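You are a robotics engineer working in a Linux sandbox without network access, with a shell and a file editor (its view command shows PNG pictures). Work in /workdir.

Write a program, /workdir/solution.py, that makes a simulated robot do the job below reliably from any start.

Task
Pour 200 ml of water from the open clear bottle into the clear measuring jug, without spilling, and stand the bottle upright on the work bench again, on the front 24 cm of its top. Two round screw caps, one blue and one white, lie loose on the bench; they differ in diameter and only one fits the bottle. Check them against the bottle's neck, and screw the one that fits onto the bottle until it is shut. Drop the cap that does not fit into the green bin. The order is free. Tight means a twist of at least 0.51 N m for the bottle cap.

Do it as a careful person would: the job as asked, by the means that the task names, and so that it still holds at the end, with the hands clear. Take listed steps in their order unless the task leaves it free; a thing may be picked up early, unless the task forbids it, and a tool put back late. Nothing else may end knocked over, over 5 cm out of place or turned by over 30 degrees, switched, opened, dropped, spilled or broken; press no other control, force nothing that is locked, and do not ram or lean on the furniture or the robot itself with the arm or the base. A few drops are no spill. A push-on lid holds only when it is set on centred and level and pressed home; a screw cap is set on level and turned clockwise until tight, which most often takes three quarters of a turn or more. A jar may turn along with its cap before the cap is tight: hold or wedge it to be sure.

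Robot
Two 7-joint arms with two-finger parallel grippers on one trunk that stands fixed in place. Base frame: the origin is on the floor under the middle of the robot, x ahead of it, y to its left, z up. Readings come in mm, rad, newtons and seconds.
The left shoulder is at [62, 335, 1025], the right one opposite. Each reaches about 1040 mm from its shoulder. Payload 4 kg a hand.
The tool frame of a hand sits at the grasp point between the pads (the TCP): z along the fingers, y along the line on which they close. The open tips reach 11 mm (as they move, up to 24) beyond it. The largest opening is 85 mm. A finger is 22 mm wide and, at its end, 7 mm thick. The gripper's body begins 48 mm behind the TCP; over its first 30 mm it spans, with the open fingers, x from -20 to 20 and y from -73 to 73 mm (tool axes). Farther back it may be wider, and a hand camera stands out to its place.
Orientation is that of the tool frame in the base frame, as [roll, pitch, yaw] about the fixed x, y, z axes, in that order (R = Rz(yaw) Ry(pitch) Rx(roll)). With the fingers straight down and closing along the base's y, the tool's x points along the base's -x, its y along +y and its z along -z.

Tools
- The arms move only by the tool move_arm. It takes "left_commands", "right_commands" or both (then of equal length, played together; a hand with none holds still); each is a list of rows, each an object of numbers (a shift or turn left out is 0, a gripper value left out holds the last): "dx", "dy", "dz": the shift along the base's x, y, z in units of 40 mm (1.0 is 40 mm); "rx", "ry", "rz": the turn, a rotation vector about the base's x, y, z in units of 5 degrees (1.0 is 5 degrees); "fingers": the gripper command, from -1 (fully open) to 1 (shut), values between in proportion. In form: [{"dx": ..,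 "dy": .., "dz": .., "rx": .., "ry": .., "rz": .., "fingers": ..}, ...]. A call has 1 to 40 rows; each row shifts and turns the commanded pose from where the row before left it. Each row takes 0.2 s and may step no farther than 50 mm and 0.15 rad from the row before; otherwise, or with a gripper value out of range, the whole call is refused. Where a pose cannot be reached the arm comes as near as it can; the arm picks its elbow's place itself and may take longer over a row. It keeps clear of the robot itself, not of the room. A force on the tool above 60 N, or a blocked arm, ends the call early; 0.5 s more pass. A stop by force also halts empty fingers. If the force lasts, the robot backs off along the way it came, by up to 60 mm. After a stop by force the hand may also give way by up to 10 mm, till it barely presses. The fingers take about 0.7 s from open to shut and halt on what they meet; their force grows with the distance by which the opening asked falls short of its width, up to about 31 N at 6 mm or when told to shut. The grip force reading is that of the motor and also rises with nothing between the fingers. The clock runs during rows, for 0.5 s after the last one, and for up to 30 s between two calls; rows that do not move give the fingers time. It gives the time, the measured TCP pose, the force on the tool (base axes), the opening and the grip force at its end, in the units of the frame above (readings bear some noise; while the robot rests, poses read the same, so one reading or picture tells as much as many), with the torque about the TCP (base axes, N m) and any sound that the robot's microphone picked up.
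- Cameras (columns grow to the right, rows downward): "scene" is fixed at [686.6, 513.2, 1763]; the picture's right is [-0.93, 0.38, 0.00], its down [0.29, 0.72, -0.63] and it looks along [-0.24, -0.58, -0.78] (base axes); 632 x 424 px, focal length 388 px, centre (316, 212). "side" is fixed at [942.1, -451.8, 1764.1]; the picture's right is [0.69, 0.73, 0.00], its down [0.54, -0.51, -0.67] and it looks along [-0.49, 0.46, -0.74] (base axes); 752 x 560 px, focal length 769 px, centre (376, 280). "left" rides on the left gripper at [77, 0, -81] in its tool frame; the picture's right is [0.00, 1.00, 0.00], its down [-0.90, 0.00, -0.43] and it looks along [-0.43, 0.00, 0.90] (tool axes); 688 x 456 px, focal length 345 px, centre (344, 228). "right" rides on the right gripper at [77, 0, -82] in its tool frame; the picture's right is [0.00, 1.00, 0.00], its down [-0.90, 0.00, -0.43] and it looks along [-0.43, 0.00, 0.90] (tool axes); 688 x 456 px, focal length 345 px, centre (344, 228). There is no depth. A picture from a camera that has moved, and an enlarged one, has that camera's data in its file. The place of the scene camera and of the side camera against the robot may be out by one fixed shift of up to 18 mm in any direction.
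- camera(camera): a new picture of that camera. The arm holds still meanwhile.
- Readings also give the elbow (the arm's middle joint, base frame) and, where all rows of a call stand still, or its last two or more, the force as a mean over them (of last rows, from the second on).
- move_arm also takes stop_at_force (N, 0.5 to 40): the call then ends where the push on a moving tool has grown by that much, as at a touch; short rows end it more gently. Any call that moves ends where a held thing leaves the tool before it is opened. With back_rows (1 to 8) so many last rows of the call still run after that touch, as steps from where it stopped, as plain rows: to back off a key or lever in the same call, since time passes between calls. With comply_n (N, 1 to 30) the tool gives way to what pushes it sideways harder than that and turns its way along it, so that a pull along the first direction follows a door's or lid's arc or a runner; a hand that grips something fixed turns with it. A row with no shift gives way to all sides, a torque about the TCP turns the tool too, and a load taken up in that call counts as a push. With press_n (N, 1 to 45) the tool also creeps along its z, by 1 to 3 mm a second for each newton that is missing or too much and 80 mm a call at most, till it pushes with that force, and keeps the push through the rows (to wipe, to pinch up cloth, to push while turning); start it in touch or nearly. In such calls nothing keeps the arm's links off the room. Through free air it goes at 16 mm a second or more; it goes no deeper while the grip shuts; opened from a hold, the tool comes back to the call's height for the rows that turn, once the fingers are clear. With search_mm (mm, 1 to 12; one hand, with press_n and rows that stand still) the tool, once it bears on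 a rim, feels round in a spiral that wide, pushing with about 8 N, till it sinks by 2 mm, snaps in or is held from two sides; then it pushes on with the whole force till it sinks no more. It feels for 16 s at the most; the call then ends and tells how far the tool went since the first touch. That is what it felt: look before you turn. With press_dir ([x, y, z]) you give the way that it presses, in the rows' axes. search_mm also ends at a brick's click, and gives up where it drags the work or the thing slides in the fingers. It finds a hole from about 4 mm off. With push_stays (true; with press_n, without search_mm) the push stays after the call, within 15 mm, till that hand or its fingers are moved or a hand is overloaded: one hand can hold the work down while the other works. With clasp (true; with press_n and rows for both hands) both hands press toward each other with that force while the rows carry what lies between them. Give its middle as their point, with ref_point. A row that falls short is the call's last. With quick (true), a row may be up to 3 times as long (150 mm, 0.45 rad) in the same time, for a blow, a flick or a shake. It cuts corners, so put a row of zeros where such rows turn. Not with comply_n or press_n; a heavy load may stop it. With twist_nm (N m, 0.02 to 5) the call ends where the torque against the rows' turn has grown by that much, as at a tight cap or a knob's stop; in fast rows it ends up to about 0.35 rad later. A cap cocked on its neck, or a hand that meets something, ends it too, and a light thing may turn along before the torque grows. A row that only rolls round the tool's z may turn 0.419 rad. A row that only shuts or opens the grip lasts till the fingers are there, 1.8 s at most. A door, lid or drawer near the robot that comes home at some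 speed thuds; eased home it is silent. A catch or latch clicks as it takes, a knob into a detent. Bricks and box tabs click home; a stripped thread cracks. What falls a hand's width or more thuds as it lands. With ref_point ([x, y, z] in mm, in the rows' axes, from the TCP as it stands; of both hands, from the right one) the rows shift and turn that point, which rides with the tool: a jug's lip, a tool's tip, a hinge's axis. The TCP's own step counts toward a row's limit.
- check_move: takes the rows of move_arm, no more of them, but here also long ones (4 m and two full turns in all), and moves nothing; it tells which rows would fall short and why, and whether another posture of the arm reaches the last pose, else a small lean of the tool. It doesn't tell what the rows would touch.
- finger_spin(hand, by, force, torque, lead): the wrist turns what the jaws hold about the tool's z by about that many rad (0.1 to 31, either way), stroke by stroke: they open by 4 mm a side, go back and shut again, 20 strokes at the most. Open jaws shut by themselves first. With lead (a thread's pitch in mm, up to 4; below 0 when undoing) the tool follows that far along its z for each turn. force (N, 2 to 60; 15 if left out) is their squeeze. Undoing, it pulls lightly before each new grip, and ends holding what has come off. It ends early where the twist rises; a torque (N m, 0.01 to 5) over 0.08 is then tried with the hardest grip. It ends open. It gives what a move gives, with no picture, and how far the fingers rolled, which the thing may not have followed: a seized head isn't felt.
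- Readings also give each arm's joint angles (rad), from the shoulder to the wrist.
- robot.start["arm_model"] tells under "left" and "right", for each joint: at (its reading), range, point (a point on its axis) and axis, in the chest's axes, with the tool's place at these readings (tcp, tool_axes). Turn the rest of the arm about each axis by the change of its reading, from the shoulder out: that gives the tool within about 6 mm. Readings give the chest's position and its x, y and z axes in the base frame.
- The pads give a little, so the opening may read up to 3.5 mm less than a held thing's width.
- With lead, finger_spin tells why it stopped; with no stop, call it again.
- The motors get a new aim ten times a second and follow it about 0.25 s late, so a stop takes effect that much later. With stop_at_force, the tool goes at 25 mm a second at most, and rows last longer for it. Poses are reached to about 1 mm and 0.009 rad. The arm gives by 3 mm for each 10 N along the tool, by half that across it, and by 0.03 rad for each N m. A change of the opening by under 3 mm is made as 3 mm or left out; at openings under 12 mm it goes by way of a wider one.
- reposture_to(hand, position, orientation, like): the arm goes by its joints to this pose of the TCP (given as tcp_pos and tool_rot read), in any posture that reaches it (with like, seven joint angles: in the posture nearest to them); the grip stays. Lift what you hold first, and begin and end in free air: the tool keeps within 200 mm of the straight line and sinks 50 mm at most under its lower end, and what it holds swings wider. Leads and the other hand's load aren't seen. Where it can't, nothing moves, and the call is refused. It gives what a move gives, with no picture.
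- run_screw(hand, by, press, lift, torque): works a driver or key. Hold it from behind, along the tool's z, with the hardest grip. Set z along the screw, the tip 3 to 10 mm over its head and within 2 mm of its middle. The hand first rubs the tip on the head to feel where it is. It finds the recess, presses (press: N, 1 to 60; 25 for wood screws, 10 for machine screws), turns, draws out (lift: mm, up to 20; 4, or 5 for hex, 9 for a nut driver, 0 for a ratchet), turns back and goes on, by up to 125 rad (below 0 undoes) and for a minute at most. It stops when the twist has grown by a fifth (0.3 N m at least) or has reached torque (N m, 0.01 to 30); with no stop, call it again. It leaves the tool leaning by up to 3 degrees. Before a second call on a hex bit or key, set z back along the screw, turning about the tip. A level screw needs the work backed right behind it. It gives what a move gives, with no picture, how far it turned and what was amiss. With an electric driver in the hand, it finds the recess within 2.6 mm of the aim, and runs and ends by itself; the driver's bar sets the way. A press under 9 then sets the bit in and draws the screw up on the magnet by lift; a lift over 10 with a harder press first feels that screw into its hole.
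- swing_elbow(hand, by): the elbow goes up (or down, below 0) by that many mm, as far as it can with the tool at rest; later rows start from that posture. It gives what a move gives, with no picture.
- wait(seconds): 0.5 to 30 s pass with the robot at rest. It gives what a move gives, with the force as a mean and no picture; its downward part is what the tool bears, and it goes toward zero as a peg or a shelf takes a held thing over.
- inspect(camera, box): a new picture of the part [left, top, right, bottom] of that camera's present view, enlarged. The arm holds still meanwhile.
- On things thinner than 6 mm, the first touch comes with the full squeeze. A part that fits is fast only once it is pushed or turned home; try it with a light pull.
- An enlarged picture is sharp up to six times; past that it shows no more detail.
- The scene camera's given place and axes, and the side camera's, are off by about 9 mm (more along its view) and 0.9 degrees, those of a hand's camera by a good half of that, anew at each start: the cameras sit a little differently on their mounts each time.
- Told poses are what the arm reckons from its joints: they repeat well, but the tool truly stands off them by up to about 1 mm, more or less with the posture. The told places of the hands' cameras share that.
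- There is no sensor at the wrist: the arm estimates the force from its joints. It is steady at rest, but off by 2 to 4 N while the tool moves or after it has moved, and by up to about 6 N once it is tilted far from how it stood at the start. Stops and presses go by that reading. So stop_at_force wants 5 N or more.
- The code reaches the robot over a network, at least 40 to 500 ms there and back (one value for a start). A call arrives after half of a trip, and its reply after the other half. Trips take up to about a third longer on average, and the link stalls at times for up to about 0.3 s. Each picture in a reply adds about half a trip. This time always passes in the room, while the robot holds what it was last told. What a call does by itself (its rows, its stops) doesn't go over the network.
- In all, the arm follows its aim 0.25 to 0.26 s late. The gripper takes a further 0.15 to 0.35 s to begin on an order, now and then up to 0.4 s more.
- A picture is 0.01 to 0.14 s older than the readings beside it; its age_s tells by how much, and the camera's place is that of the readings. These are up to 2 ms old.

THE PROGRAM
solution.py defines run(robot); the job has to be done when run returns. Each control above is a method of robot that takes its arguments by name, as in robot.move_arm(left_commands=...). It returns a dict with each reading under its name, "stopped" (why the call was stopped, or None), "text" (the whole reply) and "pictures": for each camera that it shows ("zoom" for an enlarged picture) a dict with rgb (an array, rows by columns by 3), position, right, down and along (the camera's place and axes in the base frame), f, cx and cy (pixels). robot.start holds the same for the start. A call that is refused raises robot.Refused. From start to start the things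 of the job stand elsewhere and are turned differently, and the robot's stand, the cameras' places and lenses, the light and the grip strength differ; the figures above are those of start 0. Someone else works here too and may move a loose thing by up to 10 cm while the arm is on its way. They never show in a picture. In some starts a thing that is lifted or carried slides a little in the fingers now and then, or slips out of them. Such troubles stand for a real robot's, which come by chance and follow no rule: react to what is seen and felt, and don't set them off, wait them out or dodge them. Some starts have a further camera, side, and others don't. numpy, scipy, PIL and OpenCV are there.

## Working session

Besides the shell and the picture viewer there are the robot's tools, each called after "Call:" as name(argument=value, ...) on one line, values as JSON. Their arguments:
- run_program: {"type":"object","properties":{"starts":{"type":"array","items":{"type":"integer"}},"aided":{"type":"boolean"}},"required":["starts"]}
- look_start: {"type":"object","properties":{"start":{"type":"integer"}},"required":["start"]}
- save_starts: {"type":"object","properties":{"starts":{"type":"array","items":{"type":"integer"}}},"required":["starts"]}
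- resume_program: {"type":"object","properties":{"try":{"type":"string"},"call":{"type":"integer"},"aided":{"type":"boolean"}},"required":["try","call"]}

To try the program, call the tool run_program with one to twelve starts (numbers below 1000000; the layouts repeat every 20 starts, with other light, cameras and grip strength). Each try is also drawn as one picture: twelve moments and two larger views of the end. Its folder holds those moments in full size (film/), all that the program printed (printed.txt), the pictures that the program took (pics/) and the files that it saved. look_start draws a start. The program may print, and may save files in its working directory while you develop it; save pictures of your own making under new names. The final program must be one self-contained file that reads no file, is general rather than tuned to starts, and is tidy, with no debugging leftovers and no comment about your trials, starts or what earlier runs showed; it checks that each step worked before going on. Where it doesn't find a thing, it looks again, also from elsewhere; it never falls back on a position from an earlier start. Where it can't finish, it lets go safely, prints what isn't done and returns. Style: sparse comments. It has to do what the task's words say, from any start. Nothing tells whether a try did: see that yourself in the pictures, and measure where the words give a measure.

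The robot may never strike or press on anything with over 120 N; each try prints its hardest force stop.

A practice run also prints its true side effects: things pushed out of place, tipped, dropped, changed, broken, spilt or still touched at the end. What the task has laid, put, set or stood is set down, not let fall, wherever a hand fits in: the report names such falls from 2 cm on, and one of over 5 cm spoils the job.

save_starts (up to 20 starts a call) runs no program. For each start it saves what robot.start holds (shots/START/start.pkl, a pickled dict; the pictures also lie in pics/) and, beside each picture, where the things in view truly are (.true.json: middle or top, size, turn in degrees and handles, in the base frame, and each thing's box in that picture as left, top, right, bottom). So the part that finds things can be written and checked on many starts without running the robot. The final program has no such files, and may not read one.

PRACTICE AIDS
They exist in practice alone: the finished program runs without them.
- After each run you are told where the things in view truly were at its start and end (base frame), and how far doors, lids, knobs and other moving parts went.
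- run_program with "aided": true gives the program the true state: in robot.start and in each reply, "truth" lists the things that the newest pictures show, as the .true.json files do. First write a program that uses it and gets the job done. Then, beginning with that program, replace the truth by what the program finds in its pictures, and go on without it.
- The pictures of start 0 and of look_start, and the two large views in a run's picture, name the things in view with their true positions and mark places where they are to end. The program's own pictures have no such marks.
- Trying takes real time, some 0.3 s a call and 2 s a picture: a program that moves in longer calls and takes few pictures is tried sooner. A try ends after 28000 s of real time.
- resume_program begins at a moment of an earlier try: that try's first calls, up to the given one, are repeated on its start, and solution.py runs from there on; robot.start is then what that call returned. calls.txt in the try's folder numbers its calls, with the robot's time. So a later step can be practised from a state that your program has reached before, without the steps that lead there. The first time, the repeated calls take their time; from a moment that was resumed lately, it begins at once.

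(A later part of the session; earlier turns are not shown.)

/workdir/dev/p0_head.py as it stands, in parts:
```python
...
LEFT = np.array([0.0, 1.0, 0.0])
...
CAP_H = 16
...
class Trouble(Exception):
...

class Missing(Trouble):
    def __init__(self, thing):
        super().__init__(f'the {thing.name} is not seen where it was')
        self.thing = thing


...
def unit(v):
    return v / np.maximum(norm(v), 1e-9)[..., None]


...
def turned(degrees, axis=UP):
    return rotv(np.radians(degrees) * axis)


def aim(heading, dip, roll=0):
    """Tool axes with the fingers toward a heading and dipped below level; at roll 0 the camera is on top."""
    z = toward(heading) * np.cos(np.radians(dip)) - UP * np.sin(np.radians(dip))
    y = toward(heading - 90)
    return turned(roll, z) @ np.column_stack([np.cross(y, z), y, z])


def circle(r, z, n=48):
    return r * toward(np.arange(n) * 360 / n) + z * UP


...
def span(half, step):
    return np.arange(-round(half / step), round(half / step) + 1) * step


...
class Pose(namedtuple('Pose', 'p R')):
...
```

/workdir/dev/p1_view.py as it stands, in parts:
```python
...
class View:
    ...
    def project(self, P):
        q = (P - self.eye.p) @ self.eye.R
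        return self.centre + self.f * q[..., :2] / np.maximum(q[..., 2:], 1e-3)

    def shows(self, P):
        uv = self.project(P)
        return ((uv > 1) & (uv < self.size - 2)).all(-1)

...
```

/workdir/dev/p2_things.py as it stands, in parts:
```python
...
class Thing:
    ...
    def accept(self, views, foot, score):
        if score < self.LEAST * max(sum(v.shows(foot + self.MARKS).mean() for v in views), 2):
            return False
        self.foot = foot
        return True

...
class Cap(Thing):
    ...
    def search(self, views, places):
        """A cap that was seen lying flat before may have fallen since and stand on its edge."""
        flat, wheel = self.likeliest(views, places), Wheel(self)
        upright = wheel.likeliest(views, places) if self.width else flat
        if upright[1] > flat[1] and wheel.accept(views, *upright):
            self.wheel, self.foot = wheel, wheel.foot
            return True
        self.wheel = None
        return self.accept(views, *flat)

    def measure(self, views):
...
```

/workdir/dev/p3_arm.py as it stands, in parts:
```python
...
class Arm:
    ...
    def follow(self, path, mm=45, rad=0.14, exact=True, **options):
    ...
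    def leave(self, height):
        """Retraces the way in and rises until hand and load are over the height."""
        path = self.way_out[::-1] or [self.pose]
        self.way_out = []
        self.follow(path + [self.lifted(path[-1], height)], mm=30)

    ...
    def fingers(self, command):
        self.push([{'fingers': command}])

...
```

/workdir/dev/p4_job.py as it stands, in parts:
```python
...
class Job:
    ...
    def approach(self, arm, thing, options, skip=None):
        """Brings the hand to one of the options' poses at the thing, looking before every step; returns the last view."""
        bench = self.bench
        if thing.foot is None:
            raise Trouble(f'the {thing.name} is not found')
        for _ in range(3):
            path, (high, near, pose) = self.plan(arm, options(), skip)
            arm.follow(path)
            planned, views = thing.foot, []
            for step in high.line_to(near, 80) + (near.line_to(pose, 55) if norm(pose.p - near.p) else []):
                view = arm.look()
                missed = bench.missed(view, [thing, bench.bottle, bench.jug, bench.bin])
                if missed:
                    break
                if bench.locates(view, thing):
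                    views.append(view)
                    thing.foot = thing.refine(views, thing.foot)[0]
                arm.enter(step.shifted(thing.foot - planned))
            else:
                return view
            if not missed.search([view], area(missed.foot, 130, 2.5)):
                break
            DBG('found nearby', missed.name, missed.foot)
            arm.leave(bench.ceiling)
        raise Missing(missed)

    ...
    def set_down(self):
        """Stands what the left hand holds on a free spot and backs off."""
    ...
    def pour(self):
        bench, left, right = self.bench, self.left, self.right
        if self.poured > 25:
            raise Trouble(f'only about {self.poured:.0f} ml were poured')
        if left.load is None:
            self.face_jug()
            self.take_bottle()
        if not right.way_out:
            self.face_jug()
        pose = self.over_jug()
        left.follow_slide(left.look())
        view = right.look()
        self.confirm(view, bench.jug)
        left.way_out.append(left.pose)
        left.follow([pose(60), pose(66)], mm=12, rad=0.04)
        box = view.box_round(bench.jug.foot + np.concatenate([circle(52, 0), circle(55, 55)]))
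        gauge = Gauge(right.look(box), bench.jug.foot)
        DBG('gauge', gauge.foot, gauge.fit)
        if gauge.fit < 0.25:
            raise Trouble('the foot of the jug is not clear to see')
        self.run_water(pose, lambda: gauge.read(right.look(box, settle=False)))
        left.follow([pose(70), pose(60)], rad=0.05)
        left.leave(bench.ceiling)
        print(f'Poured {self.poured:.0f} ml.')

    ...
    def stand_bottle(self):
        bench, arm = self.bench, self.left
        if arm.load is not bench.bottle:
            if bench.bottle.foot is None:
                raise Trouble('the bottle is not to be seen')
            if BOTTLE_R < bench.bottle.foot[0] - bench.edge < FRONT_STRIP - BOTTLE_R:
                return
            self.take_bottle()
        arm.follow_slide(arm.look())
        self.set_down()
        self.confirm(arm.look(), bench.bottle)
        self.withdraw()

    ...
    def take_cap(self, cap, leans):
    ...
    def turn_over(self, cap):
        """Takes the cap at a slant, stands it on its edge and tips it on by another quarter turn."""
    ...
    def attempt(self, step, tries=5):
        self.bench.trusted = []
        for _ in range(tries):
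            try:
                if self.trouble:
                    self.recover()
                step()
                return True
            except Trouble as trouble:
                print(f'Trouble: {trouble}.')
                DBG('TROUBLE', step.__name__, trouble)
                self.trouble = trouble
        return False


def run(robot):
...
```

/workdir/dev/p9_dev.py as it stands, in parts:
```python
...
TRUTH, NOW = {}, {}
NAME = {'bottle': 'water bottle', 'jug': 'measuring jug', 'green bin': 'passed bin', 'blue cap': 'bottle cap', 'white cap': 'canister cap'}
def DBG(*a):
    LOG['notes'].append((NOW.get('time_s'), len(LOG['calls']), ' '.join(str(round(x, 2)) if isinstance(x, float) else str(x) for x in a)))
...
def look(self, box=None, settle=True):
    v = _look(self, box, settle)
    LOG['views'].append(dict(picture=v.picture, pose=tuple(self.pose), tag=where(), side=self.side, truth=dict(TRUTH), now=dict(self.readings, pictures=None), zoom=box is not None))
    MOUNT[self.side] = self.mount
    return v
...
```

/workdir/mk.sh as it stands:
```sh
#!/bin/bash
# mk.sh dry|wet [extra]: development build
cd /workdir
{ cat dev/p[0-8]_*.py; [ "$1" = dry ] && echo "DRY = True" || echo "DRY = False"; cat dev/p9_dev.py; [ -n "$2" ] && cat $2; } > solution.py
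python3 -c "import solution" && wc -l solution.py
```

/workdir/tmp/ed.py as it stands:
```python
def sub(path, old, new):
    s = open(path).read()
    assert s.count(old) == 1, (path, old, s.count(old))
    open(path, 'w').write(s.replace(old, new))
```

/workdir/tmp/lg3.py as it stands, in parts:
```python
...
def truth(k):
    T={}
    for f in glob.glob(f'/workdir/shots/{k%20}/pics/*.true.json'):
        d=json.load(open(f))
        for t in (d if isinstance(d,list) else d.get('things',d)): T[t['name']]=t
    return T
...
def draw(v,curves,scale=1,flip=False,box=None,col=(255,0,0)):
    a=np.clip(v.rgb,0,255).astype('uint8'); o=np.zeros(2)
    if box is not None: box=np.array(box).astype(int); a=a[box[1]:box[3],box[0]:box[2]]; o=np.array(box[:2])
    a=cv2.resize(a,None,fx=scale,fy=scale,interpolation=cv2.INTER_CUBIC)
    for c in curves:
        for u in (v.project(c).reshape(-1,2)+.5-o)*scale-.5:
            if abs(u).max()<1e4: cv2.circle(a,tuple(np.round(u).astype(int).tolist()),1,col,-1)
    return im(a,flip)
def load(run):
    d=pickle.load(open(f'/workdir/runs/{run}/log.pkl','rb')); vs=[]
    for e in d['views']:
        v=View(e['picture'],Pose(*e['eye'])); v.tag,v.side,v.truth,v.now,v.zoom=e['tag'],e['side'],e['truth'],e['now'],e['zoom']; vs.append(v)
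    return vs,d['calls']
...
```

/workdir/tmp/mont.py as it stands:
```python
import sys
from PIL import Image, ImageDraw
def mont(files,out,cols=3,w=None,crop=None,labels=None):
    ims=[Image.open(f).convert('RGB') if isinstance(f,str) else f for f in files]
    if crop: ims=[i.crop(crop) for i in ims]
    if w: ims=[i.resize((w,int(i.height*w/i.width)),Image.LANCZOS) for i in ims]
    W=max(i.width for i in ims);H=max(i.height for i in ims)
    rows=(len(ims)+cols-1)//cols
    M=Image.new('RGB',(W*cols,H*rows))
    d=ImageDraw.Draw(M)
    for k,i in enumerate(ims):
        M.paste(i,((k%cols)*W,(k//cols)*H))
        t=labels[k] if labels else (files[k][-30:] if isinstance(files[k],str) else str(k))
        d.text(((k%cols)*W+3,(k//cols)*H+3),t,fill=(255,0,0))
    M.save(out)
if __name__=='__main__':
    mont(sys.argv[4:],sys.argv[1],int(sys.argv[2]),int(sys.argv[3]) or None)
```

```bash
cd /workdir; for s in 0 2 7 10 11 17; do echo == $s; grep -vE 'bottle slide' runs/016_start$s/notes.txt | grep -E '^[0-9]' | cut -c1-230 | head -24; done
```

```text
== 0
39.6 #40 survey 879.48 376.0 bottle [-0.1 -0.3] jug [-0.1  0.3] green bin [-1.9 -0.9] blue cap [-0.6 -0.2] white cap [-0.6 -0.1] 274 45.0 [20.6, 23.9]
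125.8 #69 touch [486.  299.9 879.9]
186.8 #107 dropped blue cap [486.8 126.3] {'name': 'bottle cap', 'centre': [396.0, 211.0, 1452.0], 'size': [42.0, 42.0, 16.0], 'yaw': 84.0, 'tilt': 99, 'foot_top_z': [1425.0, 1479.0]}
186.8 #107 TROUBLE shut_bottle test drop
340.3 #228 surveyed ['blue cap'] [array([-1.3, -0.2]), array([-0.1,  1. ]), array([-0.7, -1.5]), None, array([-0.6, -0.3])]
372.5 #232 TROUBLE shut_bottle the blue cap is not found
530.5 #357 surveyed ['blue cap'] [array([-1.3,  0. ]), array([-0.1,  0.6]), array([-0.5, -0.7]), None, array([-0.6, -0.3])]
562.3 #361 TROUBLE shut_bottle the blue cap is not found
724.4 #486 surveyed ['blue cap'] [array([-1.3,  0. ]), array([-0.1,  0.6]), array([-1.1, -0.9]), None, array([-0.6, -0.3])]
753.6 #490 TROUBLE shut_bottle the blue cap is not found
916.2 #615 surveyed ['blue cap'] [array([-1.1,  0. ]), array([0.2, 0.6]), array([-1.7, -1.1]), None, array([-0.4, -0.1])]
948.2 #619 TROUBLE shut_bottle the blue cap is not found
988.9 #651 CRASH Traceback (most recent call last):
988.9 #651 real 2168 cpu 221 MB 472 {'camera': 170, 'wait': 412, 'reposture_to': 218, 'check_move': 255, 'move_arm': 834}
== 2
38.1 #40 survey 879.38 377.0 bottle [ 1.1 -0.4] jug [ 0.1 -0.6] green bin [ 1.2 -0.5] blue cap [ 0.4 -0.4] white cap [ 0.2 -0.3] 12 0.0 [20.6, 23.8]
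123.0 #69 touch [486.7 299.  878.9]
181.3 #104 stopped attempt/shut_bottle/drop stopped in row 5 (left hand): the held thing left the tool; the commanded pose is now the measured one
181.3 #104 TROUBLE shut_bottle the blue cap has slipped out of the hand
330.3 #226 surveyed ['blue cap'] [array([ 0.4, -0.5]), array([ 0.1, -0.6]), array([ 1.5, -0. ]), None, array([ 0. , -0.6])]
362.2 #230 TROUBLE shut_bottle the blue cap is not found
519.6 #355 surveyed ['blue cap'] [array([ 0.2, -0.5]), array([ 0.4, -0.4]), array([ 1.5, -2.1]), None, array([ 0. , -0.6])]
552.4 #359 TROUBLE shut_bottle the blue cap is not found
708.0 #484 surveyed ['blue cap'] [array([ 0.4, -0.2]), array([ 0.1, -0.6]), array([ 1.2, -0. ]), None, array([-0.2, -0.6])]
736.6 #488 TROUBLE shut_bottle the blue cap is not found
894.6 #613 surveyed ['blue cap'] [array([ 0.6, -0.2]), array([ 0.1, -0.6]), array([ 1.8, -1.3]), None, array([ 0. , -0.3])]
926.0 #617 TROUBLE shut_bottle the blue cap is not found
968.3 #651 CRASH Traceback (most recent call last):
968.3 #651 real 2002 cpu 217 MB 467 {'camera': 161, 'check_move': 235, 'wait': 382, 'reposture_to': 209, 'move_arm': 770}
== 7
36.4 #40 survey 879.48 376.0 bottle [-0.4 -2.5] jug [0.6 0.3] green bin [-1.6 -3.1] blue cap [-0.9 -1.1] white cap [-1.3 -0.8] 180 180.0 [20.7, 24.0]
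120.2 #69 touch [487.7 299.7 879.9]
181.1 #107 dropped blue cap [485.7 129.8] {'name': 'bottle cap', 'centre': [435.0, 202.0, 1366.0], 'size': [42.0, 42.0, 16.0], 'yaw': 145.0, 'tilt': 76, 'foot_top_z': [1339.0, 1393.0]}
181.1 #107 TROUBLE shut_bottle test drop
321.4 #228 surveyed ['blue cap'] [array([-1.1, -0.6]), array([0.2, 0.5]), array([-1.6, -3.4]), None, array([-1. , -0.2])]
354.2 #232 TROUBLE shut_bottle the blue cap is not found
504.1 #357 surveyed ['blue cap'] [array([-1.1, -0.4]), array([0. , 0.3]), array([-1. , -3.6]), None, array([-1. ,  0.4])]
535.6 #361 TROUBLE shut_bottle the blue cap is not found
689.3 #486 surveyed ['blue cap'] [array([-1.1, -0.6]), array([0.2, 0.5]), array([-1.4, -3.5]), None, array([-0.7,  0.7])]
719.5 #490 TROUBLE shut_bottle the blue cap is not found
869.8 #615 surveyed ['blue cap'] [array([-1.1, -0.6]), array([0.5, 0.5]), array([-1.4, -2.9]), None, array([-0.9,  0.3])]
901.6 #619 TROUBLE shut_bottle the blue cap is not found
941.0 #651 CRASH Traceback (most recent call last):
941.0 #651 real 2062 cpu 222 MB 478 {'camera': 156, 'move_arm': 782, 'check_move': 235, 'reposture_to': 220, 'wait': 392}
== 10
35.4 #40 survey 879.42 326.0 bottle [-0.3  0.2] jug [-0.   1.6] green bin [-0.4  0.8] blue cap [-0.3 -0.4] white cap [-0.4  0.2] 212 33.69 [20.6, 23.9]
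120.2 #69 touch [436.1 259.7 879.6]
183.8 #107 dropped blue cap [476.2 108.4] {'name': 'bottle cap', 'centre': [409.0, 174.0, 1440.0], 'size': [42.0, 42.0, 16.0], 'yaw': 75.0, 'tilt': 94, 'foot_top_z': [1416.0, 1465.0]}
183.8 #107 TROUBLE shut_bottle test drop
325.8 #228 surveyed ['blue cap'] [array([-1.5, -0.4]), array([0.2, 1.4]), array([-1.3,  0.8]), None, array([-0.4, -0.1])]
357.5 #232 TROUBLE shut_bottle the blue cap is not found
510.9 #357 surveyed ['blue cap'] [array([-1.2, -0.4]), array([-0.1,  1.4]), array([-1.3, -0.7]), None, array([-0.6, -0.1])]
540.7 #361 TROUBLE shut_bottle the blue cap is not found
692.5 #486 surveyed ['blue cap'] [array([-1.5, -0.4]), array([-0.1,  1.4]), array([-0.4, -0.9]), None, array([-0.6, -0.1])]
721.4 #490 TROUBLE shut_bottle the blue cap is not found
872.7 #615 surveyed ['blue cap'] [array([-1.2, -0.7]), array([-0.1,  1. ]), array([-0.8, -0.9]), None, array([-0.6, -0.1])]
906.9 #619 TROUBLE shut_bottle the blue cap is not found
946.5 #651 CRASH Traceback (most recent call last):
946.5 #651 real 1759 cpu 223 MB 470 {'wait': 311, 'move_arm': 660, 'reposture_to': 173, 'camera': 155, 'check_move': 192}
== 11
43.1 #40 survey 880.12 377.0 bottle [0.  0.5] jug [0.9 1.3] green bin [-0.4  0.4] blue cap [-0.4  0.3] white cap [-0.1  0.4] 132 180.0 [20.6, 23.8]
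136.2 #69 touch [488.  259.9 879.4]
203.6 #107 dropped blue cap [490.3 178.2] {'name': 'bottle cap', 'centre': [447.0, 200.0, 1453.0], 'size': [42.0, 42.0, 16.0], 'yaw': -19.0, 'tilt': 98, 'foot_top_z': [1430.0, 1475.0]}
203.6 #107 TROUBLE shut_bottle test drop
359.5 #227 surveyed ['blue cap'] [array([-0.7, -0.4]), array([0.6, 1.6]), array([0.2, 1. ]), None, array([-0.4,  0.2])]
392.2 #231 TROUBLE shut_bottle the blue cap is not found
567.5 #356 surveyed ['blue cap'] [array([-0.1, -0.4]), array([1.2, 0.7]), array([ 1. , -1.8]), None, array([-0.1,  0.2])]
599.5 #360 TROUBLE shut_bottle the blue cap is not found
769.4 #485 surveyed ['blue cap'] [array([-0.5, -0.4]), array([0.6, 1.3]), array([0.8, 0.1]), None, array([-0.6,  0.2])]
804.0 #489 TROUBLE shut_bottle the blue cap is not found
975.9 #614 surveyed ['blue cap'] [array([-0.5, -0.2]), array([0.6, 1.3]), array([ 0.4, -0.2]), None, array([-0.4,  0.2])]
1007.0 #618 TROUBLE shut_bottle the blue cap is not found
1052.4 #651 CRASH Traceback (most recent call last):
1052.4 #651 real 2215 cpu 218 MB 477 {'check_move': 283, 'camera': 184, 'move_arm': 840, 'wait': 411, 'reposture_to': 219}
== 17
41.3 #40 survey 880.68 377.0 bottle [-0.1 -0.4] jug [-0.4  0.5] green bin [-1.5 -0.2] blue cap [-0.1 -0.3] white cap [-0.4 -0.1] 348 21.04 [20.6, 23.7]
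133.1 #69 touch [486.7 279.7 878.5]
196.5 #107 dropped blue cap [485.8  98.4] {'name': 'bottle cap', 'centre': [478.0, 98.0, 1419.0], 'size': [42.0, 42.0, 16.0], 'yaw': -142.0, 'tilt': 88, 'foot_top_z': [1397.0, 1441.0]}
196.5 #107 TROUBLE shut_bottle test drop
350.7 #228 surveyed ['blue cap'] [array([-0.3, -0.3]), array([-0.7,  0.5]), array([-0.9, -1. ]), None, array([-0.4, -0.4])]
382.8 #232 TROUBLE shut_bottle the blue cap is not found
547.3 #357 surveyed [] [array([-0.3, -0.5]), array([-0.5,  0.5]), array([-0.6,  1.6]), ('wheel', 102, array([ 348.9, -584.2])), array([-0.6, -0.4])]
580.1 #365 TROUBLE shut_bottle the left hand has no clear way
644.5 #417 surveyed [] [array([ 0. , -0.5]), array([-0.5,  0.2]), array([-1.4,  1.6]), array([ 348.9, -584.2]), array([-0.6, -0.4])]
671.8 #425 TROUBLE shut_bottle the left hand has no clear way
736.1 #477 surveyed [] [array([-0.2, -0.5]), array([-0.5,  0.2]), array([-1.6,  1. ]), array([ 348.9, -584.2]), array([-0.6, -0.1])]
761.2 #485 TROUBLE shut_bottle the left hand has no clear way
826.4 #537 surveyed [] [array([-0.2, -0.3]), array([-0.5,  0.2]), array([-0.8,  1.8]), array([ 348.9, -584.2]), array([-0.6, -0.4])]
875.9 #562 dropped white cap [524.5  10.6] {'name': 'canister cap', 'centre': [478.0, 31.0, 888.0], 'size': [48.0, 48.0, 16.0], 'yaw': -17.0, 'tilt': 180, 'foot_top_z': [880.0, 896.0]}
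875.9 #562 TROUBLE bin_spare_cap test drop
931.3 #610 surveyed [] [array([-0.2, -0.6]), array([-0.7,  0.2]), array([-2.,  1.]), array([ 348.9, -584.2]), array([ 1.1, -0.7])]
962.6 #650 TROUBLE bin_spare_cap the left hand has no clear way
963.4 #651 CRASH Traceback (most recent call last):
963.4 #651 real 1968 cpu 185 MB 415 {'camera': 156, 'move_arm': 806, 'wait': 285, 'reposture_to': 200, 'check_move': 302}
```

View /workdir/runs/016_start2/film.png

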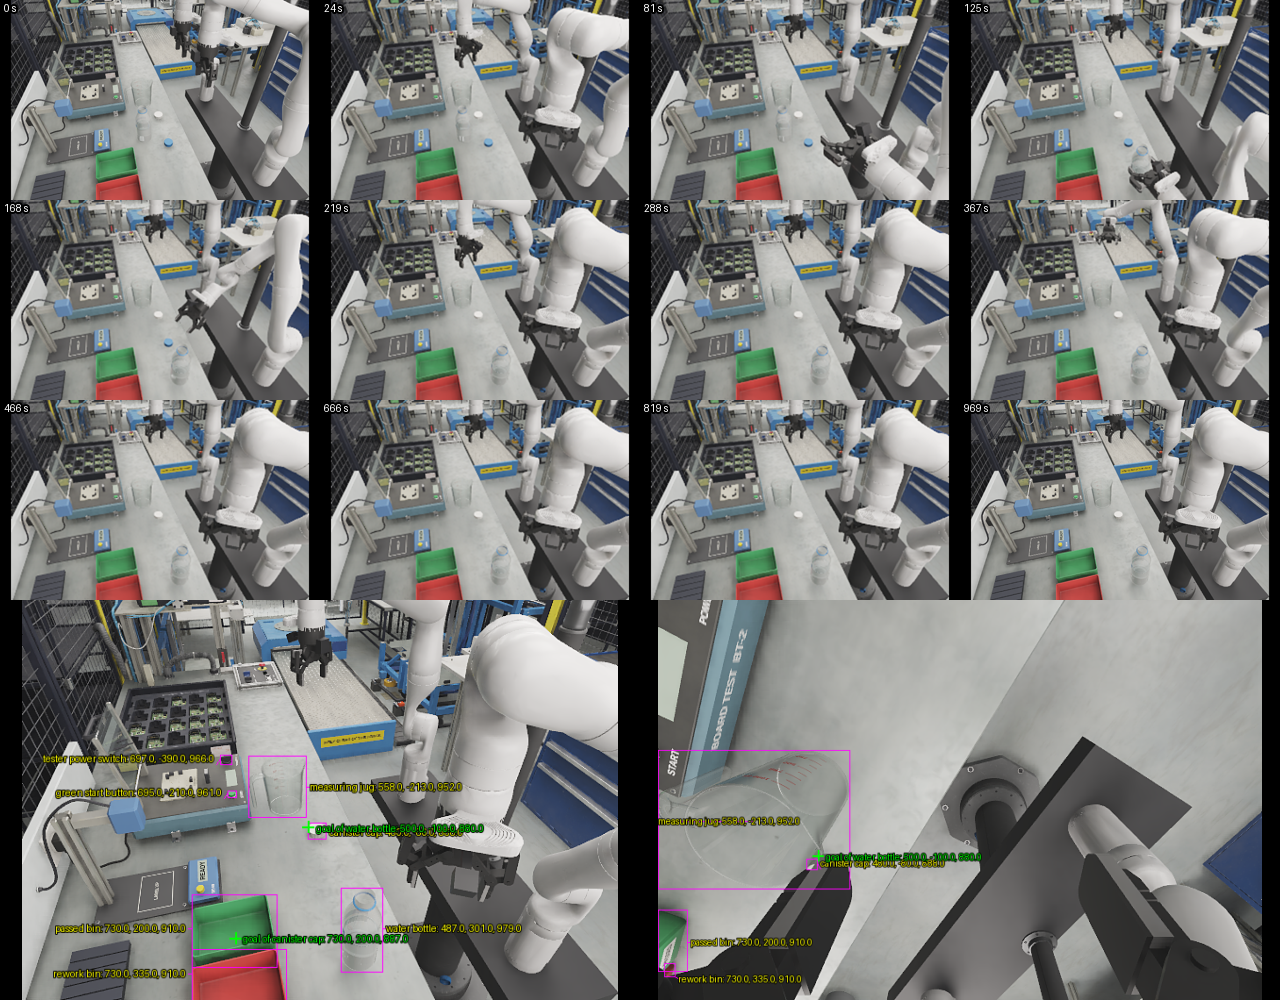

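```bash
cd /workdir; cat > tmp/a5.py <<'E'
from lg3 import *
vs,calls=load('016_start17')
c=np.array([827,-486,896.]); ims=[]
for i,v in enumerate(vs):
    if 'recover' in v.tag and v.shows(c) and len(ims)<8 and i>50:
        u=v.project(c); b=np.r_[np.maximum(u-50,0),np.maximum(u-50,0)+100]
        ims.append(draw(v,[c+circle(20.6,0,12)],3,box=b))
mont(ims,'tmp/m1.png',4)
print(vs[-1].truth['bottle cap'])
E
python3 tmp/a5.py
```

```text
{'name': 'bottle cap', 'centre': [478.0, 98.0, 1419.0], 'size': [42.0, 42.0, 16.0], 'yaw': -142.0, 'tilt': 88, 'foot_top_z': [1397.0, 1441.0]}
```

View /workdir/tmp/m1.png

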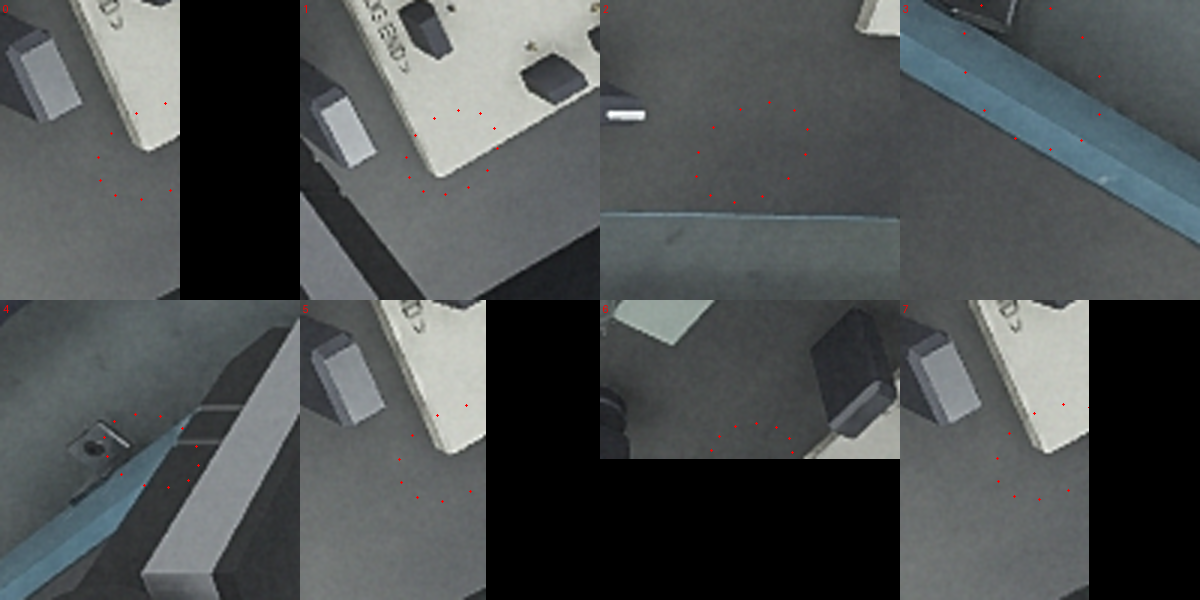

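```bash
cd /workdir; python3 - <<'E'
import sys; sys.path.insert(0,'tmp')
from ed import sub
p='dev/p2_things.py'
sub(p,"""        if score < self.LEAST * max(sum(v.shows(foot + self.MARKS).mean() for v in views), 2):
            return False
""","""        showing = sum(v.shows(foot + self.MARKS).mean() for v in views)
        if score < self.LEAST * max(showing, len(views) / 2, 2):
            return False
""")
sub(p,"""        if upright[1] > flat[1] and wheel.accept(views, *upright):
            self.wheel, self.foot = wheel, wheel.foot
            return True
        self.wheel = None
        return self.accept(views, *flat)
""","""        DBG('search', self.name, len(views), flat, upright, wheel.yaw)
        if upright[1] > flat[1] and wheel.accept(views, *upright):
            self.wheel, self.foot = wheel, wheel.foot
        elif self.accept(views, *flat):
            self.wheel = None
        else:
            return False
        return True
""")
sub('dev/p0_head.py',"""class Missing(Trouble):""","""class Hopeless(Trouble):
    \"\"\"Trying again would not help.\"\"\"


class Missing(Trouble):""")
p='dev/p4_job.py'
sub(p,"raise Trouble(f'the {thing.name} is not found')","raise Hopeless(f'the {thing.name} is not found')")
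sub(p,"raise Trouble(f'only about","raise Hopeless(f'only about")
sub(p,"raise Trouble('the bottle is not to be seen')","raise Hopeless('the bottle is not found')")
sub(p,"""                self.trouble = trouble
""","""                self.trouble = trouble
                if isinstance(trouble, Hopeless):
                    break
""")
E
cat > dev/x_drop.py <<'E'

RNG = np.random.default_rng()
def forget(self, cap, what):
    self.left.load = None; cap.foot = cap.wheel = None
    self.left.leave(self.bench.ceiling); self.left.look()
    DBG(what, cap.name, TRUTH[NAME[cap.name]])
    self.trouble = Trouble('test')
def on_edge(self, cap):
    arm = self.left
    self.take_cap(cap, (52,))
    arm.load_pose = arm.load_pose @ Pose(np.array([cap.width / 2, 0, CAP_H / 2]), turned(-90, LEFT))
    self.set_down()
    forget(self, cap, 'stood')
def drop(self, cap):
    arm = self.left
    self.take_cap(cap, (52,))
    target = self.bench.bin.foot[:2] + RNG.uniform(110, 140) * unit(np.array([480, 30]) - self.bench.bin.foot[:2])
    arm.follow([Pose(np.r_[target, self.bench.ceiling + 20], aim(RNG.uniform(-60, 30), RNG.uniform(85, 105)))], exact=False)
    arm.fingers(-1)
    forget(self, cap, 'dropped')
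def _run(robot):
    job = Job(robot)
    job.attempt(job.take_stock)
    def again(cap):
        def check():
            job.take_cap(cap, span(36, 6)); job.set_down(); job.left.leave(job.bench.ceiling); job.left.look()
            DBG('set down', cap.name, TRUTH[NAME[cap.name]])
        job.attempt(check, tries=2)
    a, b = RNG.permutation([job.spare, job.fitting])
    job.attempt(lambda: on_edge(job, a), tries=2); again(a)
    job.attempt(lambda: job.turn_over(a), tries=2); DBG('turned', a.name, TRUTH[NAME[a.name]])
    job.attempt(lambda: drop(job, b), tries=2); again(b)
E
./mk.sh dry dev/x_drop.py
```

```text
1496 solution.py
```

Call:
run_program(starts=[0,2,7,10,11,17], aided=true)

```text
start 0: the program ran to its end; ended at 511 s after 308 calls; force stops 0; side effects: none; picture: runs/017_start0/film.png
truly, at the start (base frame, mm): water bottle middle [589.0, -1.0, 979.0], turned 41.0 degrees; measuring jug middle [587.0, -279.0, 952.0], turned -86.0 degrees; bench front edge top [500.0, -100.0, 880.0], turned 180.0 degrees; canister cap middle [480.0, -80.0, 888.0], turned 180.0 degrees; passed bin middle [657.0, 162.0, 910.0], turned 44.0 degrees; bottle cap middle [480.0, 120.0, 888.0], turned 180.0 degrees
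truly, at the end (base frame, mm): water bottle middle [589.0, -1.0, 979.0], turned 41.0 degrees; measuring jug middle [587.0, -279.0, 952.0], turned -86.0 degrees; bench front edge top [500.0, -100.0, 880.0], turned 180.0 degrees; canister cap middle [504.0, 307.0, 888.0], turned 151.0 degrees; passed bin middle [657.0, 162.0, 910.0], turned 44.0 degrees; bottle cap middle [457.0, 180.0, 888.0], turned -151.0 degrees; tester power switch middle [697.0, -390.0, 966.0], turned to 0.0 degrees (shut 0.0, open 90.0); rework bin middle [730.0, 335.0, 910.0], turned 180.0 degrees; green start button middle [695.0, -210.0, 961.0], slid to -0.0 (shut 0.0, open 4.0); yellow read button middle [795.0, 72.0, 914.0], slid to -0.0 (shut 0.0, open 4.0)
truly, parts that move: yellow read button slides from 0 (shut) to 4 (open) mm: -0 at the start, -0 to -0 on the way, -0 at the end; green start button slides from 0 (shut) to 4 (open) mm: -0 at the start, -0 to -0 on the way, -0 at the end; tester power switch turns from 0 (shut) to 90 (open) degrees: 0 at the start, 0 to 0 on the way, 0 at the end; tester lid turns from 0 (shut) to 100 (open) degrees: 100 at the start, 100 to 100 on the way, 100 at the end; test probes slides from 0 (shut) to 3 (open) mm: -0 at the start, -0 to -0 on the way, -0 at the end
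The collar of the neck is 41 mm wide: the blue cap (41 mm) fits, the white cap (48 mm) does not.

start 2: the program ran to its end; ended at 509 s after 311 calls; force stops 0; side effects: none; picture: runs/017_start2/film.png
truly, at the start (base frame, mm): water bottle middle [585.0, 54.0, 979.0], turned 40.0 degrees; measuring jug middle [558.0, -213.0, 952.0], turned 11.0 degrees; bench front edge top [500.0, -100.0, 880.0], turned 180.0 degrees; canister cap middle [480.0, -80.0, 888.0], turned 180.0 degrees; passed bin middle [730.0, 200.0, 910.0], turned 180.0 degrees; bottle cap middle [480.0, 120.0, 888.0], turned 180.0 degrees; green start button middle [695.0, -210.0, 961.0], slid to -0.0 (shut 0.0, open 4.0)
truly, at the end (base frame, mm): water bottle middle [585.0, 54.0, 979.0], turned 40.0 degrees; measuring jug middle [558.0, -213.0, 952.0], turned 11.0 degrees; bench front edge top [500.0, -100.0, 880.0], turned 180.0 degrees; canister cap middle [495.0, 312.0, 888.0], turned 173.0 degrees; passed bin middle [730.0, 200.0, 910.0], turned 180.0 degrees; bottle cap middle [456.0, 159.0, 888.0], turned 132.0 degrees; tester power switch middle [697.0, -390.0, 966.0], turned to 0.0 degrees (shut 0.0, open 90.0); rework bin middle [730.0, 335.0, 910.0], turned 180.0 degrees; yellow read button middle [795.0, 72.0, 914.0], slid to -0.0 (shut 0.0, open 4.0); green start button middle [695.0, -210.0, 961.0], slid to -0.0 (shut 0.0, open 4.0)
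truly, parts that move: green start button slides from 0 (shut) to 4 (open) mm: -0 at the start, -0 to -0 on the way, -0 at the end; yellow read button slides from 0 (shut) to 4 (open) mm: -0 at the start, -0 to -0 on the way, -0 at the end; tester power switch turns from 0 (shut) to 90 (open) degrees: 0 at the start, 0 to 0 on the way, 0 at the end; tester lid turns from 0 (shut) to 100 (open) degrees: 100 at the start, 100 to 100 on the way, 100 at the end; test probes slides from 0 (shut) to 3 (open) mm: -0 at the start, -0 to -0 on the way, -0 at the end
The collar of the neck is 42 mm wide: the blue cap (41 mm) fits, the white cap (48 mm) does not.

start 7: the program ran to its end; ended at 608 s after 422 calls; force stops 0; side effects: none; picture: runs/017_start7/film.png
truly, at the start (base frame, mm): water bottle middle [603.0, 61.0, 979.0], turned -133.0 degrees; measuring jug middle [545.0, -200.0, 952.0], turned 180.0 degrees; bench front edge top [500.0, -100.0, 880.0], turned 180.0 degrees; canister cap middle [480.0, -80.0, 888.0], turned 180.0 degrees; passed bin middle [730.0, 200.0, 910.0], turned 180.0 degrees; bottle cap middle [480.0, 120.0, 888.0], turned 180.0 degrees; green start button middle [695.0, -210.0, 961.0], slid to -0.0 (shut 0.0, open 4.0)
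truly, at the end (base frame, mm): water bottle middle [603.0, 61.0, 979.0], turned -133.0 degrees; measuring jug middle [545.0, -200.0, 952.0], turned 180.0 degrees; bench front edge top [500.0, -100.0, 880.0], turned 180.0 degrees; canister cap middle [505.0, 309.0, 888.0], turned 150.0 degrees; passed bin middle [730.0, 200.0, 910.0], turned 180.0 degrees; tester power switch middle [697.0, -390.0, 966.0], turned to 0.0 degrees (shut 0.0, open 90.0); green start button middle [695.0, -210.0, 961.0], slid to -0.0 (shut 0.0, open 4.0); rework bin middle [730.0, 335.0, 910.0], turned 180.0 degrees
truly, parts that move: green start button slides from 0 (shut) to 4 (open) mm: -0 at the start, -0 to -0 on the way, -0 at the end; yellow read button slides from 0 (shut) to 4 (open) mm: -0 at the start, -0 to -0 on the way, -0 at the end; tester power switch turns from 0 (shut) to 90 (open) degrees: 0 at the start, 0 to 0 on the way, 0 at the end; tester lid turns from 0 (shut) to 100 (open) degrees: 100 at the start, 100 to 100 on the way, 100 at the end; test probes slides from 0 (shut) to 3 (open) mm: -0 at the start, -0 to -0 on the way, -0 at the end
The collar of the neck is 43 mm wide: the blue cap (41 mm) fits, the white cap (48 mm) does not.
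Trouble: the left hand has no clear way.
Trouble: the left hand has no clear way.

start 10: the program ran to its end; ended at 586 s after 380 calls; force stops 0; side effects: none; picture: runs/017_start10/film.png
truly, at the start (base frame, mm): water bottle middle [524.0, -120.0, 979.0], turned 114.0 degrees; measuring jug middle [512.0, -298.0, 952.0], turned -149.0 degrees; bench front edge top [450.0, -150.0, 880.0], turned -180.0 degrees; canister cap middle [430.0, -130.0, 888.0], turned -180.0 degrees; passed bin middle [649.0, 117.0, 910.0], turned -147.0 degrees; bottle cap middle [430.0, 70.0, 888.0], turned -180.0 degrees; green start button middle [645.0, -260.0, 961.0], slid to -0.0 (shut 0.0, open 4.0)
truly, at the end (base frame, mm): water bottle middle [524.0, -120.0, 979.0], turned 114.0 degrees; measuring jug middle [512.0, -298.0, 952.0], turned -149.0 degrees; bench front edge top [450.0, -150.0, 880.0], turned -180.0 degrees; canister cap middle [406.0, 100.0, 888.0], turned 38.0 degrees; passed bin middle [649.0, 117.0, 910.0], turned -147.0 degrees; bottle cap middle [452.0, 267.0, 888.0], turned 151.0 degrees; tester power switch middle [647.0, -440.0, 966.0], turned to 0.0 degrees (shut 0.0, open 90.0); green start button middle [645.0, -260.0, 961.0], slid to -0.0 (shut 0.0, open 4.0); rework bin middle [680.0, 285.0, 910.0], turned -180.0 degrees; yellow read button middle [745.0, 22.0, 914.0], slid to -0.0 (shut 0.0, open 4.0)
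truly, parts that move: green start button slides from 0 (shut) to 4 (open) mm: -0 at the start, -0 to -0 on the way, -0 at the end; yellow read button slides from 0 (shut) to 4 (open) mm: -0 at the start, -0 to -0 on the way, -0 at the end; tester power switch turns from 0 (shut) to 90 (open) degrees: 0 at the start, 0 to 0 on the way, 0 at the end; test probes slides from 0 (shut) to 3 (open) mm: -0 at the start, -0 to -0 on the way, -0 at the end; tester lid turns from 0 (shut) to 100 (open) degrees: 100 at the start, 100 to 100 on the way, 100 at the end
The collar of the neck is 41 mm wide: the blue cap (41 mm) fits, the white cap (48 mm) does not.
Trouble: the left hand did not get there: out of reach.

start 11: the program ran to its end; ended at 534 s after 308 calls; force stops 0; side effects: none; picture: runs/017_start11/film.png
truly, at the start (base frame, mm): water bottle middle [564.0, -97.0, 979.0], turned 173.0 degrees; measuring jug middle [562.0, -393.0, 952.0], turned 131.0 degrees; bench front edge top [500.0, -150.0, 880.0], turned 180.0 degrees; canister cap middle [480.0, -130.0, 888.0], turned 180.0 degrees; passed bin middle [730.0, 150.0, 910.0], turned 180.0 degrees; bottle cap middle [480.0, 70.0, 888.0], turned 180.0 degrees
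truly, at the end (base frame, mm): water bottle middle [564.0, -97.0, 979.0], turned 173.0 degrees; measuring jug middle [562.0, -393.0, 952.0], turned 131.0 degrees; bench front edge top [500.0, -150.0, 880.0], turned 180.0 degrees; canister cap middle [487.0, 120.0, 888.0], turned -93.0 degrees; passed bin middle [730.0, 150.0, 910.0], turned 180.0 degrees; bottle cap middle [495.0, 286.0, 888.0], turned -149.0 degrees; rework bin middle [730.0, 285.0, 910.0], turned 180.0 degrees; tester power switch middle [697.0, -440.0, 966.0], turned to 0.0 degrees (shut 0.0, open 90.0); yellow read button middle [795.0, 22.0, 914.0], slid to -0.0 (shut 0.0, open 4.0); green start button middle [695.0, -260.0, 961.0], slid to -0.0 (shut 0.0, open 4.0)
truly, parts that move: yellow read button slides from 0 (shut) to 4 (open) mm: -0 at the start, -0 to -0 on the way, -0 at the end; green start button slides from 0 (shut) to 4 (open) mm: -0 at the start, -0 to -0 on the way, -0 at the end; tester power switch turns from 0 (shut) to 90 (open) degrees: 0 at the start, 0 to 0 on the way, 0 at the end; test probes slides from 0 (shut) to 3 (open) mm: -0 at the start, -0 to -0 on the way, -0 at the end; tester lid turns from 0 (shut) to 100 (open) degrees: 100 at the start, 100 to 100 on the way, 100 at the end
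The collar of the neck is 41 mm wide: the blue cap (41 mm) fits, the white cap (48 mm) does not.

start 17: the program ran to its end; ended at 520 s after 308 calls; force stops 0; side effects: none; picture: runs/017_start17/film.png
truly, at the start (base frame, mm): water bottle middle [546.0, -45.0, 979.0], turned -94.0 degrees; measuring jug middle [562.0, -341.0, 952.0], turned -13.0 degrees; bench front edge top [500.0, -150.0, 880.0], turned 180.0 degrees; canister cap middle [480.0, -130.0, 888.0], turned 180.0 degrees; passed bin middle [633.0, 107.0, 910.0], turned 21.0 degrees; bottle cap middle [480.0, 70.0, 888.0], turned 180.0 degrees
truly, at the end (base frame, mm): water bottle middle [546.0, -45.0, 979.0], turned -94.0 degrees; measuring jug middle [562.0, -341.0, 952.0], turned -13.0 degrees; bench front edge top [500.0, -150.0, 880.0], turned 180.0 degrees; canister cap middle [456.0, 179.0, 888.0], turned -125.0 degrees; passed bin middle [633.0, 107.0, 910.0], turned 21.0 degrees; bottle cap middle [499.0, 286.0, 888.0], turned -168.0 degrees; rework bin middle [730.0, 285.0, 910.0], turned 180.0 degrees; tester power switch middle [697.0, -440.0, 966.0], turned to 0.0 degrees (shut 0.0, open 90.0); green start button middle [695.0, -260.0, 961.0], slid to -0.0 (shut 0.0, open 4.0); yellow read button middle [795.0, 22.0, 914.0], slid to -0.0 (shut 0.0, open 4.0)
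truly, parts that move: yellow read button slides from 0 (shut) to 4 (open) mm: -0 at the start, -0 to -0 on the way, -0 at the end; green start button slides from 0 (shut) to 4 (open) mm: -0 at the start, -0 to -0 on the way, -0 at the end; tester power switch turns from 0 (shut) to 90 (open) degrees: 0 at the start, 0 to 0 on the way, 0 at the end; tester lid turns from 0 (shut) to 100 (open) degrees: 100 at the start, 100 to 100 on the way, 100 at the end
The collar of the neck is 42 mm wide: the blue cap (41 mm) fits, the white cap (47 mm) does not.
```

```bash
cd /workdir; for s in 0 2 7 10 11 17; do echo == $s; grep -vE 'bottle slide|touch|survey' runs/017_start$s/notes.txt | grep -E '^[0-9]' | sed -e "s/'name.*'centre'//; s/'size[^]]*],//; s/, 'foot_top.*//; s/array//g" | cut -c1-200 | head -24; done
```

```text
== 0
39.6 #40 search blue cap 10 (([479.4, 120. , 879.7]), 6.082448294853602) (([479.4, 120. , 879.7]), 6.082448294853602) 0.0
39.6 #40 search white cap 10 (([479.4, -79.7, 879.7]), 7.521482479025894) (([479.4, -79.7, 879.7]), 7.521482479025894) 0.0
125.4 #69 stood white cap {: [478.0, 305.0, 904.0],  'yaw': 149.0, 'tilt': 90
178.1 #119 search white cap 10 (([584.1,  13.5, 879.2]), 1.4301087068618812) (([477. , 304.5, 879.2]), 2.451933809321083) 60
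223.4 #137 toppled 0.9 [14.9 26.9  0. ] 60
271.0 #163 set down white cap {: [488.0, 300.0, 888.0],  'yaw': 99.0, 'tilt': 180
348.7 #208 toppled 0.94 [ 8.9 12.   0. ] 60.3
348.7 #208 turned white cap {: [504.0, 307.0, 888.0],  'yaw': 151.0, 'tilt': 0
386.9 #232 dropped blue cap {: [529.0, 97.0, 888.0],  'yaw': 151.0, 'tilt': 0
441.4 #282 search blue cap 10 (([527.8,  96.8, 879.2]), 5.084458578735224) (([573.9, 146.9, 879.2]), 0.870389193253398) 168
510.8 #308 set down blue cap {: [457.0, 180.0, 888.0],  'yaw': -151.0, 'tilt': 0
510.8 #308 real 1117 cpu 89 MB 327 {'wait': 139, 'move_arm': 647, 'check_move': 125, 'camera': 94}
== 2
37.5 #40 search blue cap 10 (([480.4, 119.4, 879.9]), 6.146736641158883) (([480.4, 119.4, 879.9]), 6.146736641158883) 0.0
37.5 #40 search white cap 10 (([480.2, -80.4, 879.9]), 7.280557754868553) (([480.2, -80.4, 879.9]), 7.280557754868553) 0.0
122.5 #69 stood white cap {: [479.0, 304.0, 904.0],  'yaw': 150.0, 'tilt': 90
173.1 #119 search white cap 10 (([576.6,  73.7, 879.4]), 1.5633118576690825) (([481.5, 302.8, 879.4]), 2.4998929206840286) 60
219.2 #137 toppled 0.9 [13.4 28.   0. ] 60
265.9 #163 set down white cap {: [486.0, 301.0, 888.0],  'yaw': 100.0, 'tilt': 180
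343.0 #208 toppled 0.89 [ 4.9 14.   0. ] 59.97
343.0 #208 turned white cap {: [495.0, 312.0, 888.0],  'yaw': 173.0, 'tilt': 0
381.0 #232 dropped blue cap {: [528.0, -10.0, 888.0],  'yaw': -55.0, 'tilt': 0
431.8 #282 search blue cap 10 (([529.1,  -9.9, 879.4]), 5.405813929906095) (([527.1,   3.9, 879.4]), 0.9256402577281078) 90
509.0 #311 set down blue cap {: [456.0, 159.0, 888.0],  'yaw': 132.0, 'tilt': 0
509.0 #311 real 1212 cpu 92 MB 327 {'camera': 92, 'move_arm': 696, 'wait': 144, 'check_move': 130}
== 7
35.9 #40 search blue cap 10 (([479.1, 118.7, 879.6]), 6.086760398499809) (([479.1, 118.7, 879.6]), 6.086760398499809) 0.0
35.9 #40 search white cap 10 (([478.7, -80.8, 879.6]), 6.827474109040406) (([478.7, -80.8, 879.6]), 6.827474109040406) 0.0
120.0 #69 stood white cap {: [477.0, 307.0, 904.0],  'yaw': 150.0, 'tilt': 90
168.4 #119 search white cap 10 (([597.7,  36.5, 879.3]), 1.699343467420249) (([479.2, 303.4, 879.3]), 1.5099631958977986) 60
233.1 #161 search white cap 10 (([806.6,  -7.7, 879.3]), 1.5633598276004703) (([479.5, 303.7, 879.3]), 1.7555533105705101) 60
293.0 #201 search white cap 10 (([477.2, 305.3, 879.3]), 1.633813865864402) (([476.2, 305.3, 879.3]), 2.429308671939193) 60
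331.0 #219 toppled 0.89 [16.4 26.9  0. ] 60
376.8 #245 set down white cap {: [484.0, 296.0, 888.0],  'yaw': 99.0, 'tilt': 180
451.3 #290 toppled 0.91 [ 8.6 14.4  0. ] 60.59
451.3 #290 turned white cap {: [505.0, 309.0, 888.0],  'yaw': 150.0, 'tilt': 0
489.3 #314 dropped blue cap {: [618.0, 125.0, 888.0],  'yaw': 101.0, 'tilt': 0
539.3 #364 search blue cap 10 (([617.3, 124.1, 879.3]), 4.186207863001068) (([611.6, 132.9, 879.3]), 0.8735953002783658) 120
557.0 #368 TROUBLE check the left hand has no clear way
607.8 #422 TROUBLE check the left hand has no clear way
607.8 #422 real 1425 cpu 122 MB 428 {'wait': 246, 'check_move': 124, 'camera': 115, 'move_arm': 764}
== 10
36.6 #40 search blue cap 10 (([429.9,  69.6, 880.2]), 7.012527599414508) (([429.9,  69.6, 880.2]), 7.012527599414508) 0.0
36.6 #40 search white cap 10 (([ 430.7, -129.2,  880.2]), 6.3632545707204535) (([ 430.7, -129.2,  880.2]), 6.3632545707204535) 0.0
120.1 #69 stood blue cap {: [437.0, 261.0, 901.0],  'yaw': 150.0, 'tilt': 90
168.9 #119 search blue cap 10 (([437. , 260.1, 879.3]), 1.689930973462375) (([437.2, 261.2, 879.3]), 2.7657407686277544) 60
210.5 #137 toppled 0.95 [12.6 22.4  0. ] 60
256.8 #163 set down blue cap {: [436.0, 261.0, 888.0],  'yaw': 107.0, 'tilt': 180
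330.7 #208 toppled 0.96 [8.9 9.8 0. ] 59.98
330.7 #208 turned blue cap {: [452.0, 267.0, 888.0],  'yaw': 151.0, 'tilt': 0
367.9 #230 TROUBLE <lambda> the left hand did not get there: out of reach
418.1 #280 search white cap 10 (([356.8, 199.1, 879.3]), 3.61465760231832) (([723.6,  50.8, 879.3]), 0.9299331736216552) 36
474.0 #304 dropped white cap {: [407.0, 7.0, 888.0],  'yaw': -35.0, 'tilt': 0
523.4 #354 search white cap 10 (([406.1,   7.1, 879.3]), 5.792619781646323) (([722.8,  51.2, 879.3]), 0.8946493877786889) 36
586.3 #380 set down white cap {: [406.0, 100.0, 888.0],  'yaw': 38.0, 'tilt': 0
586.3 #380 real 1235 cpu 108 MB 351 {'camera': 102, 'check_move': 142, 'wait': 144, 'move_arm': 686}
== 11
43.3 #40 search blue cap 10 (([479.6,  70.5, 879.7]), 6.765940141642146) (([479.6,  70.5, 879.7]), 6.765940141642146) 0.0
43.3 #40 search white cap 10 (([ 479.8, -129.4,  879.7]), 6.520228024501078) (([ 479.8, -129.4,  879.7]), 6.520228024501078) 0.0
130.5 #69 stood blue cap {: [489.0, 258.0, 901.0],  'yaw': -30.0, 'tilt': 90
186.3 #119 search blue cap 10 (([489.2, 260.1, 879.8]), 1.6574997622042291) (([488.6, 258. , 879.8]), 3.544824963127164) 60
232.5 #137 toppled 0.94 [13.4 22.4  0. ] 60
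283.1 #163 set down blue cap {: [487.0, 260.0, 888.0],  'yaw': 88.0, 'tilt': 180
364.3 #208 toppled 0.92 [ 8.1 25.6  0. ] 59.86
364.3 #208 turned blue cap {: [495.0, 286.0, 888.0],  'yaw': -149.0, 'tilt': 0
405.6 #232 dropped white cap {: [536.0, 72.0, 888.0],  'yaw': -152.0, 'tilt': 0
463.4 #282 search white cap 10 (([535.9,  73.1, 879.8]), 5.7830820397688045) (([790.8, 218.6, 879.8]), 0.9700403045859831) 78
533.1 #308 set down white cap {: [487.0, 120.0, 888.0],  'yaw': -93.0, 'tilt': 0
533.1 #308 real 1009 cpu 86 MB 334 {'move_arm': 569, 'camera': 94, 'wait': 121, 'check_move': 111}
== 17
39.9 #40 search blue cap 10 (([479. ,  69.6, 879.7]), 6.386103170261617) (([479. ,  69.6, 879.7]), 6.386103170261617) 0.0
39.9 #40 search white cap 10 (([ 479.4, -130.1,  879.7]), 6.324048343629481) (([ 479.4, -130.1,  879.7]), 6.324048343629481) 0.0
125.6 #69 stood blue cap {: [491.0, 257.0, 901.0],  'yaw': -30.0, 'tilt': 90
180.5 #119 search blue cap 10 (([491.4, 256.3, 881.1]), 1.8239106721257674) (([490.6, 256.1, 881.1]), 3.5857800390531795) 60
227.6 #137 toppled 0.95 [11.3 23.4  0. ] 60
276.6 #163 set down blue cap {: [486.0, 260.0, 888.0],  'yaw': 88.0, 'tilt': 180
355.1 #208 toppled 0.95 [12.6 27.4  0. ] 59.88
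355.1 #208 turned blue cap {: [499.0, 286.0, 888.0],  'yaw': -168.0, 'tilt': 0
394.7 #232 dropped white cap {: [490.0, 80.0, 888.0],  'yaw': 173.0, 'tilt': 180
449.7 #282 search white cap 10 (([490.7,  80.3, 881.1]), 3.6189853000692374) (([520.2, -27.9, 881.1]), 0.9472482812389555) 144
519.5 #308 set down white cap {: [456.0, 179.0, 888.0],  'yaw': -125.0, 'tilt': 180
519.5 #308 real 1066 cpu 93 MB 334 {'wait': 118, 'check_move': 115, 'camera': 94, 'move_arm': 587}
```

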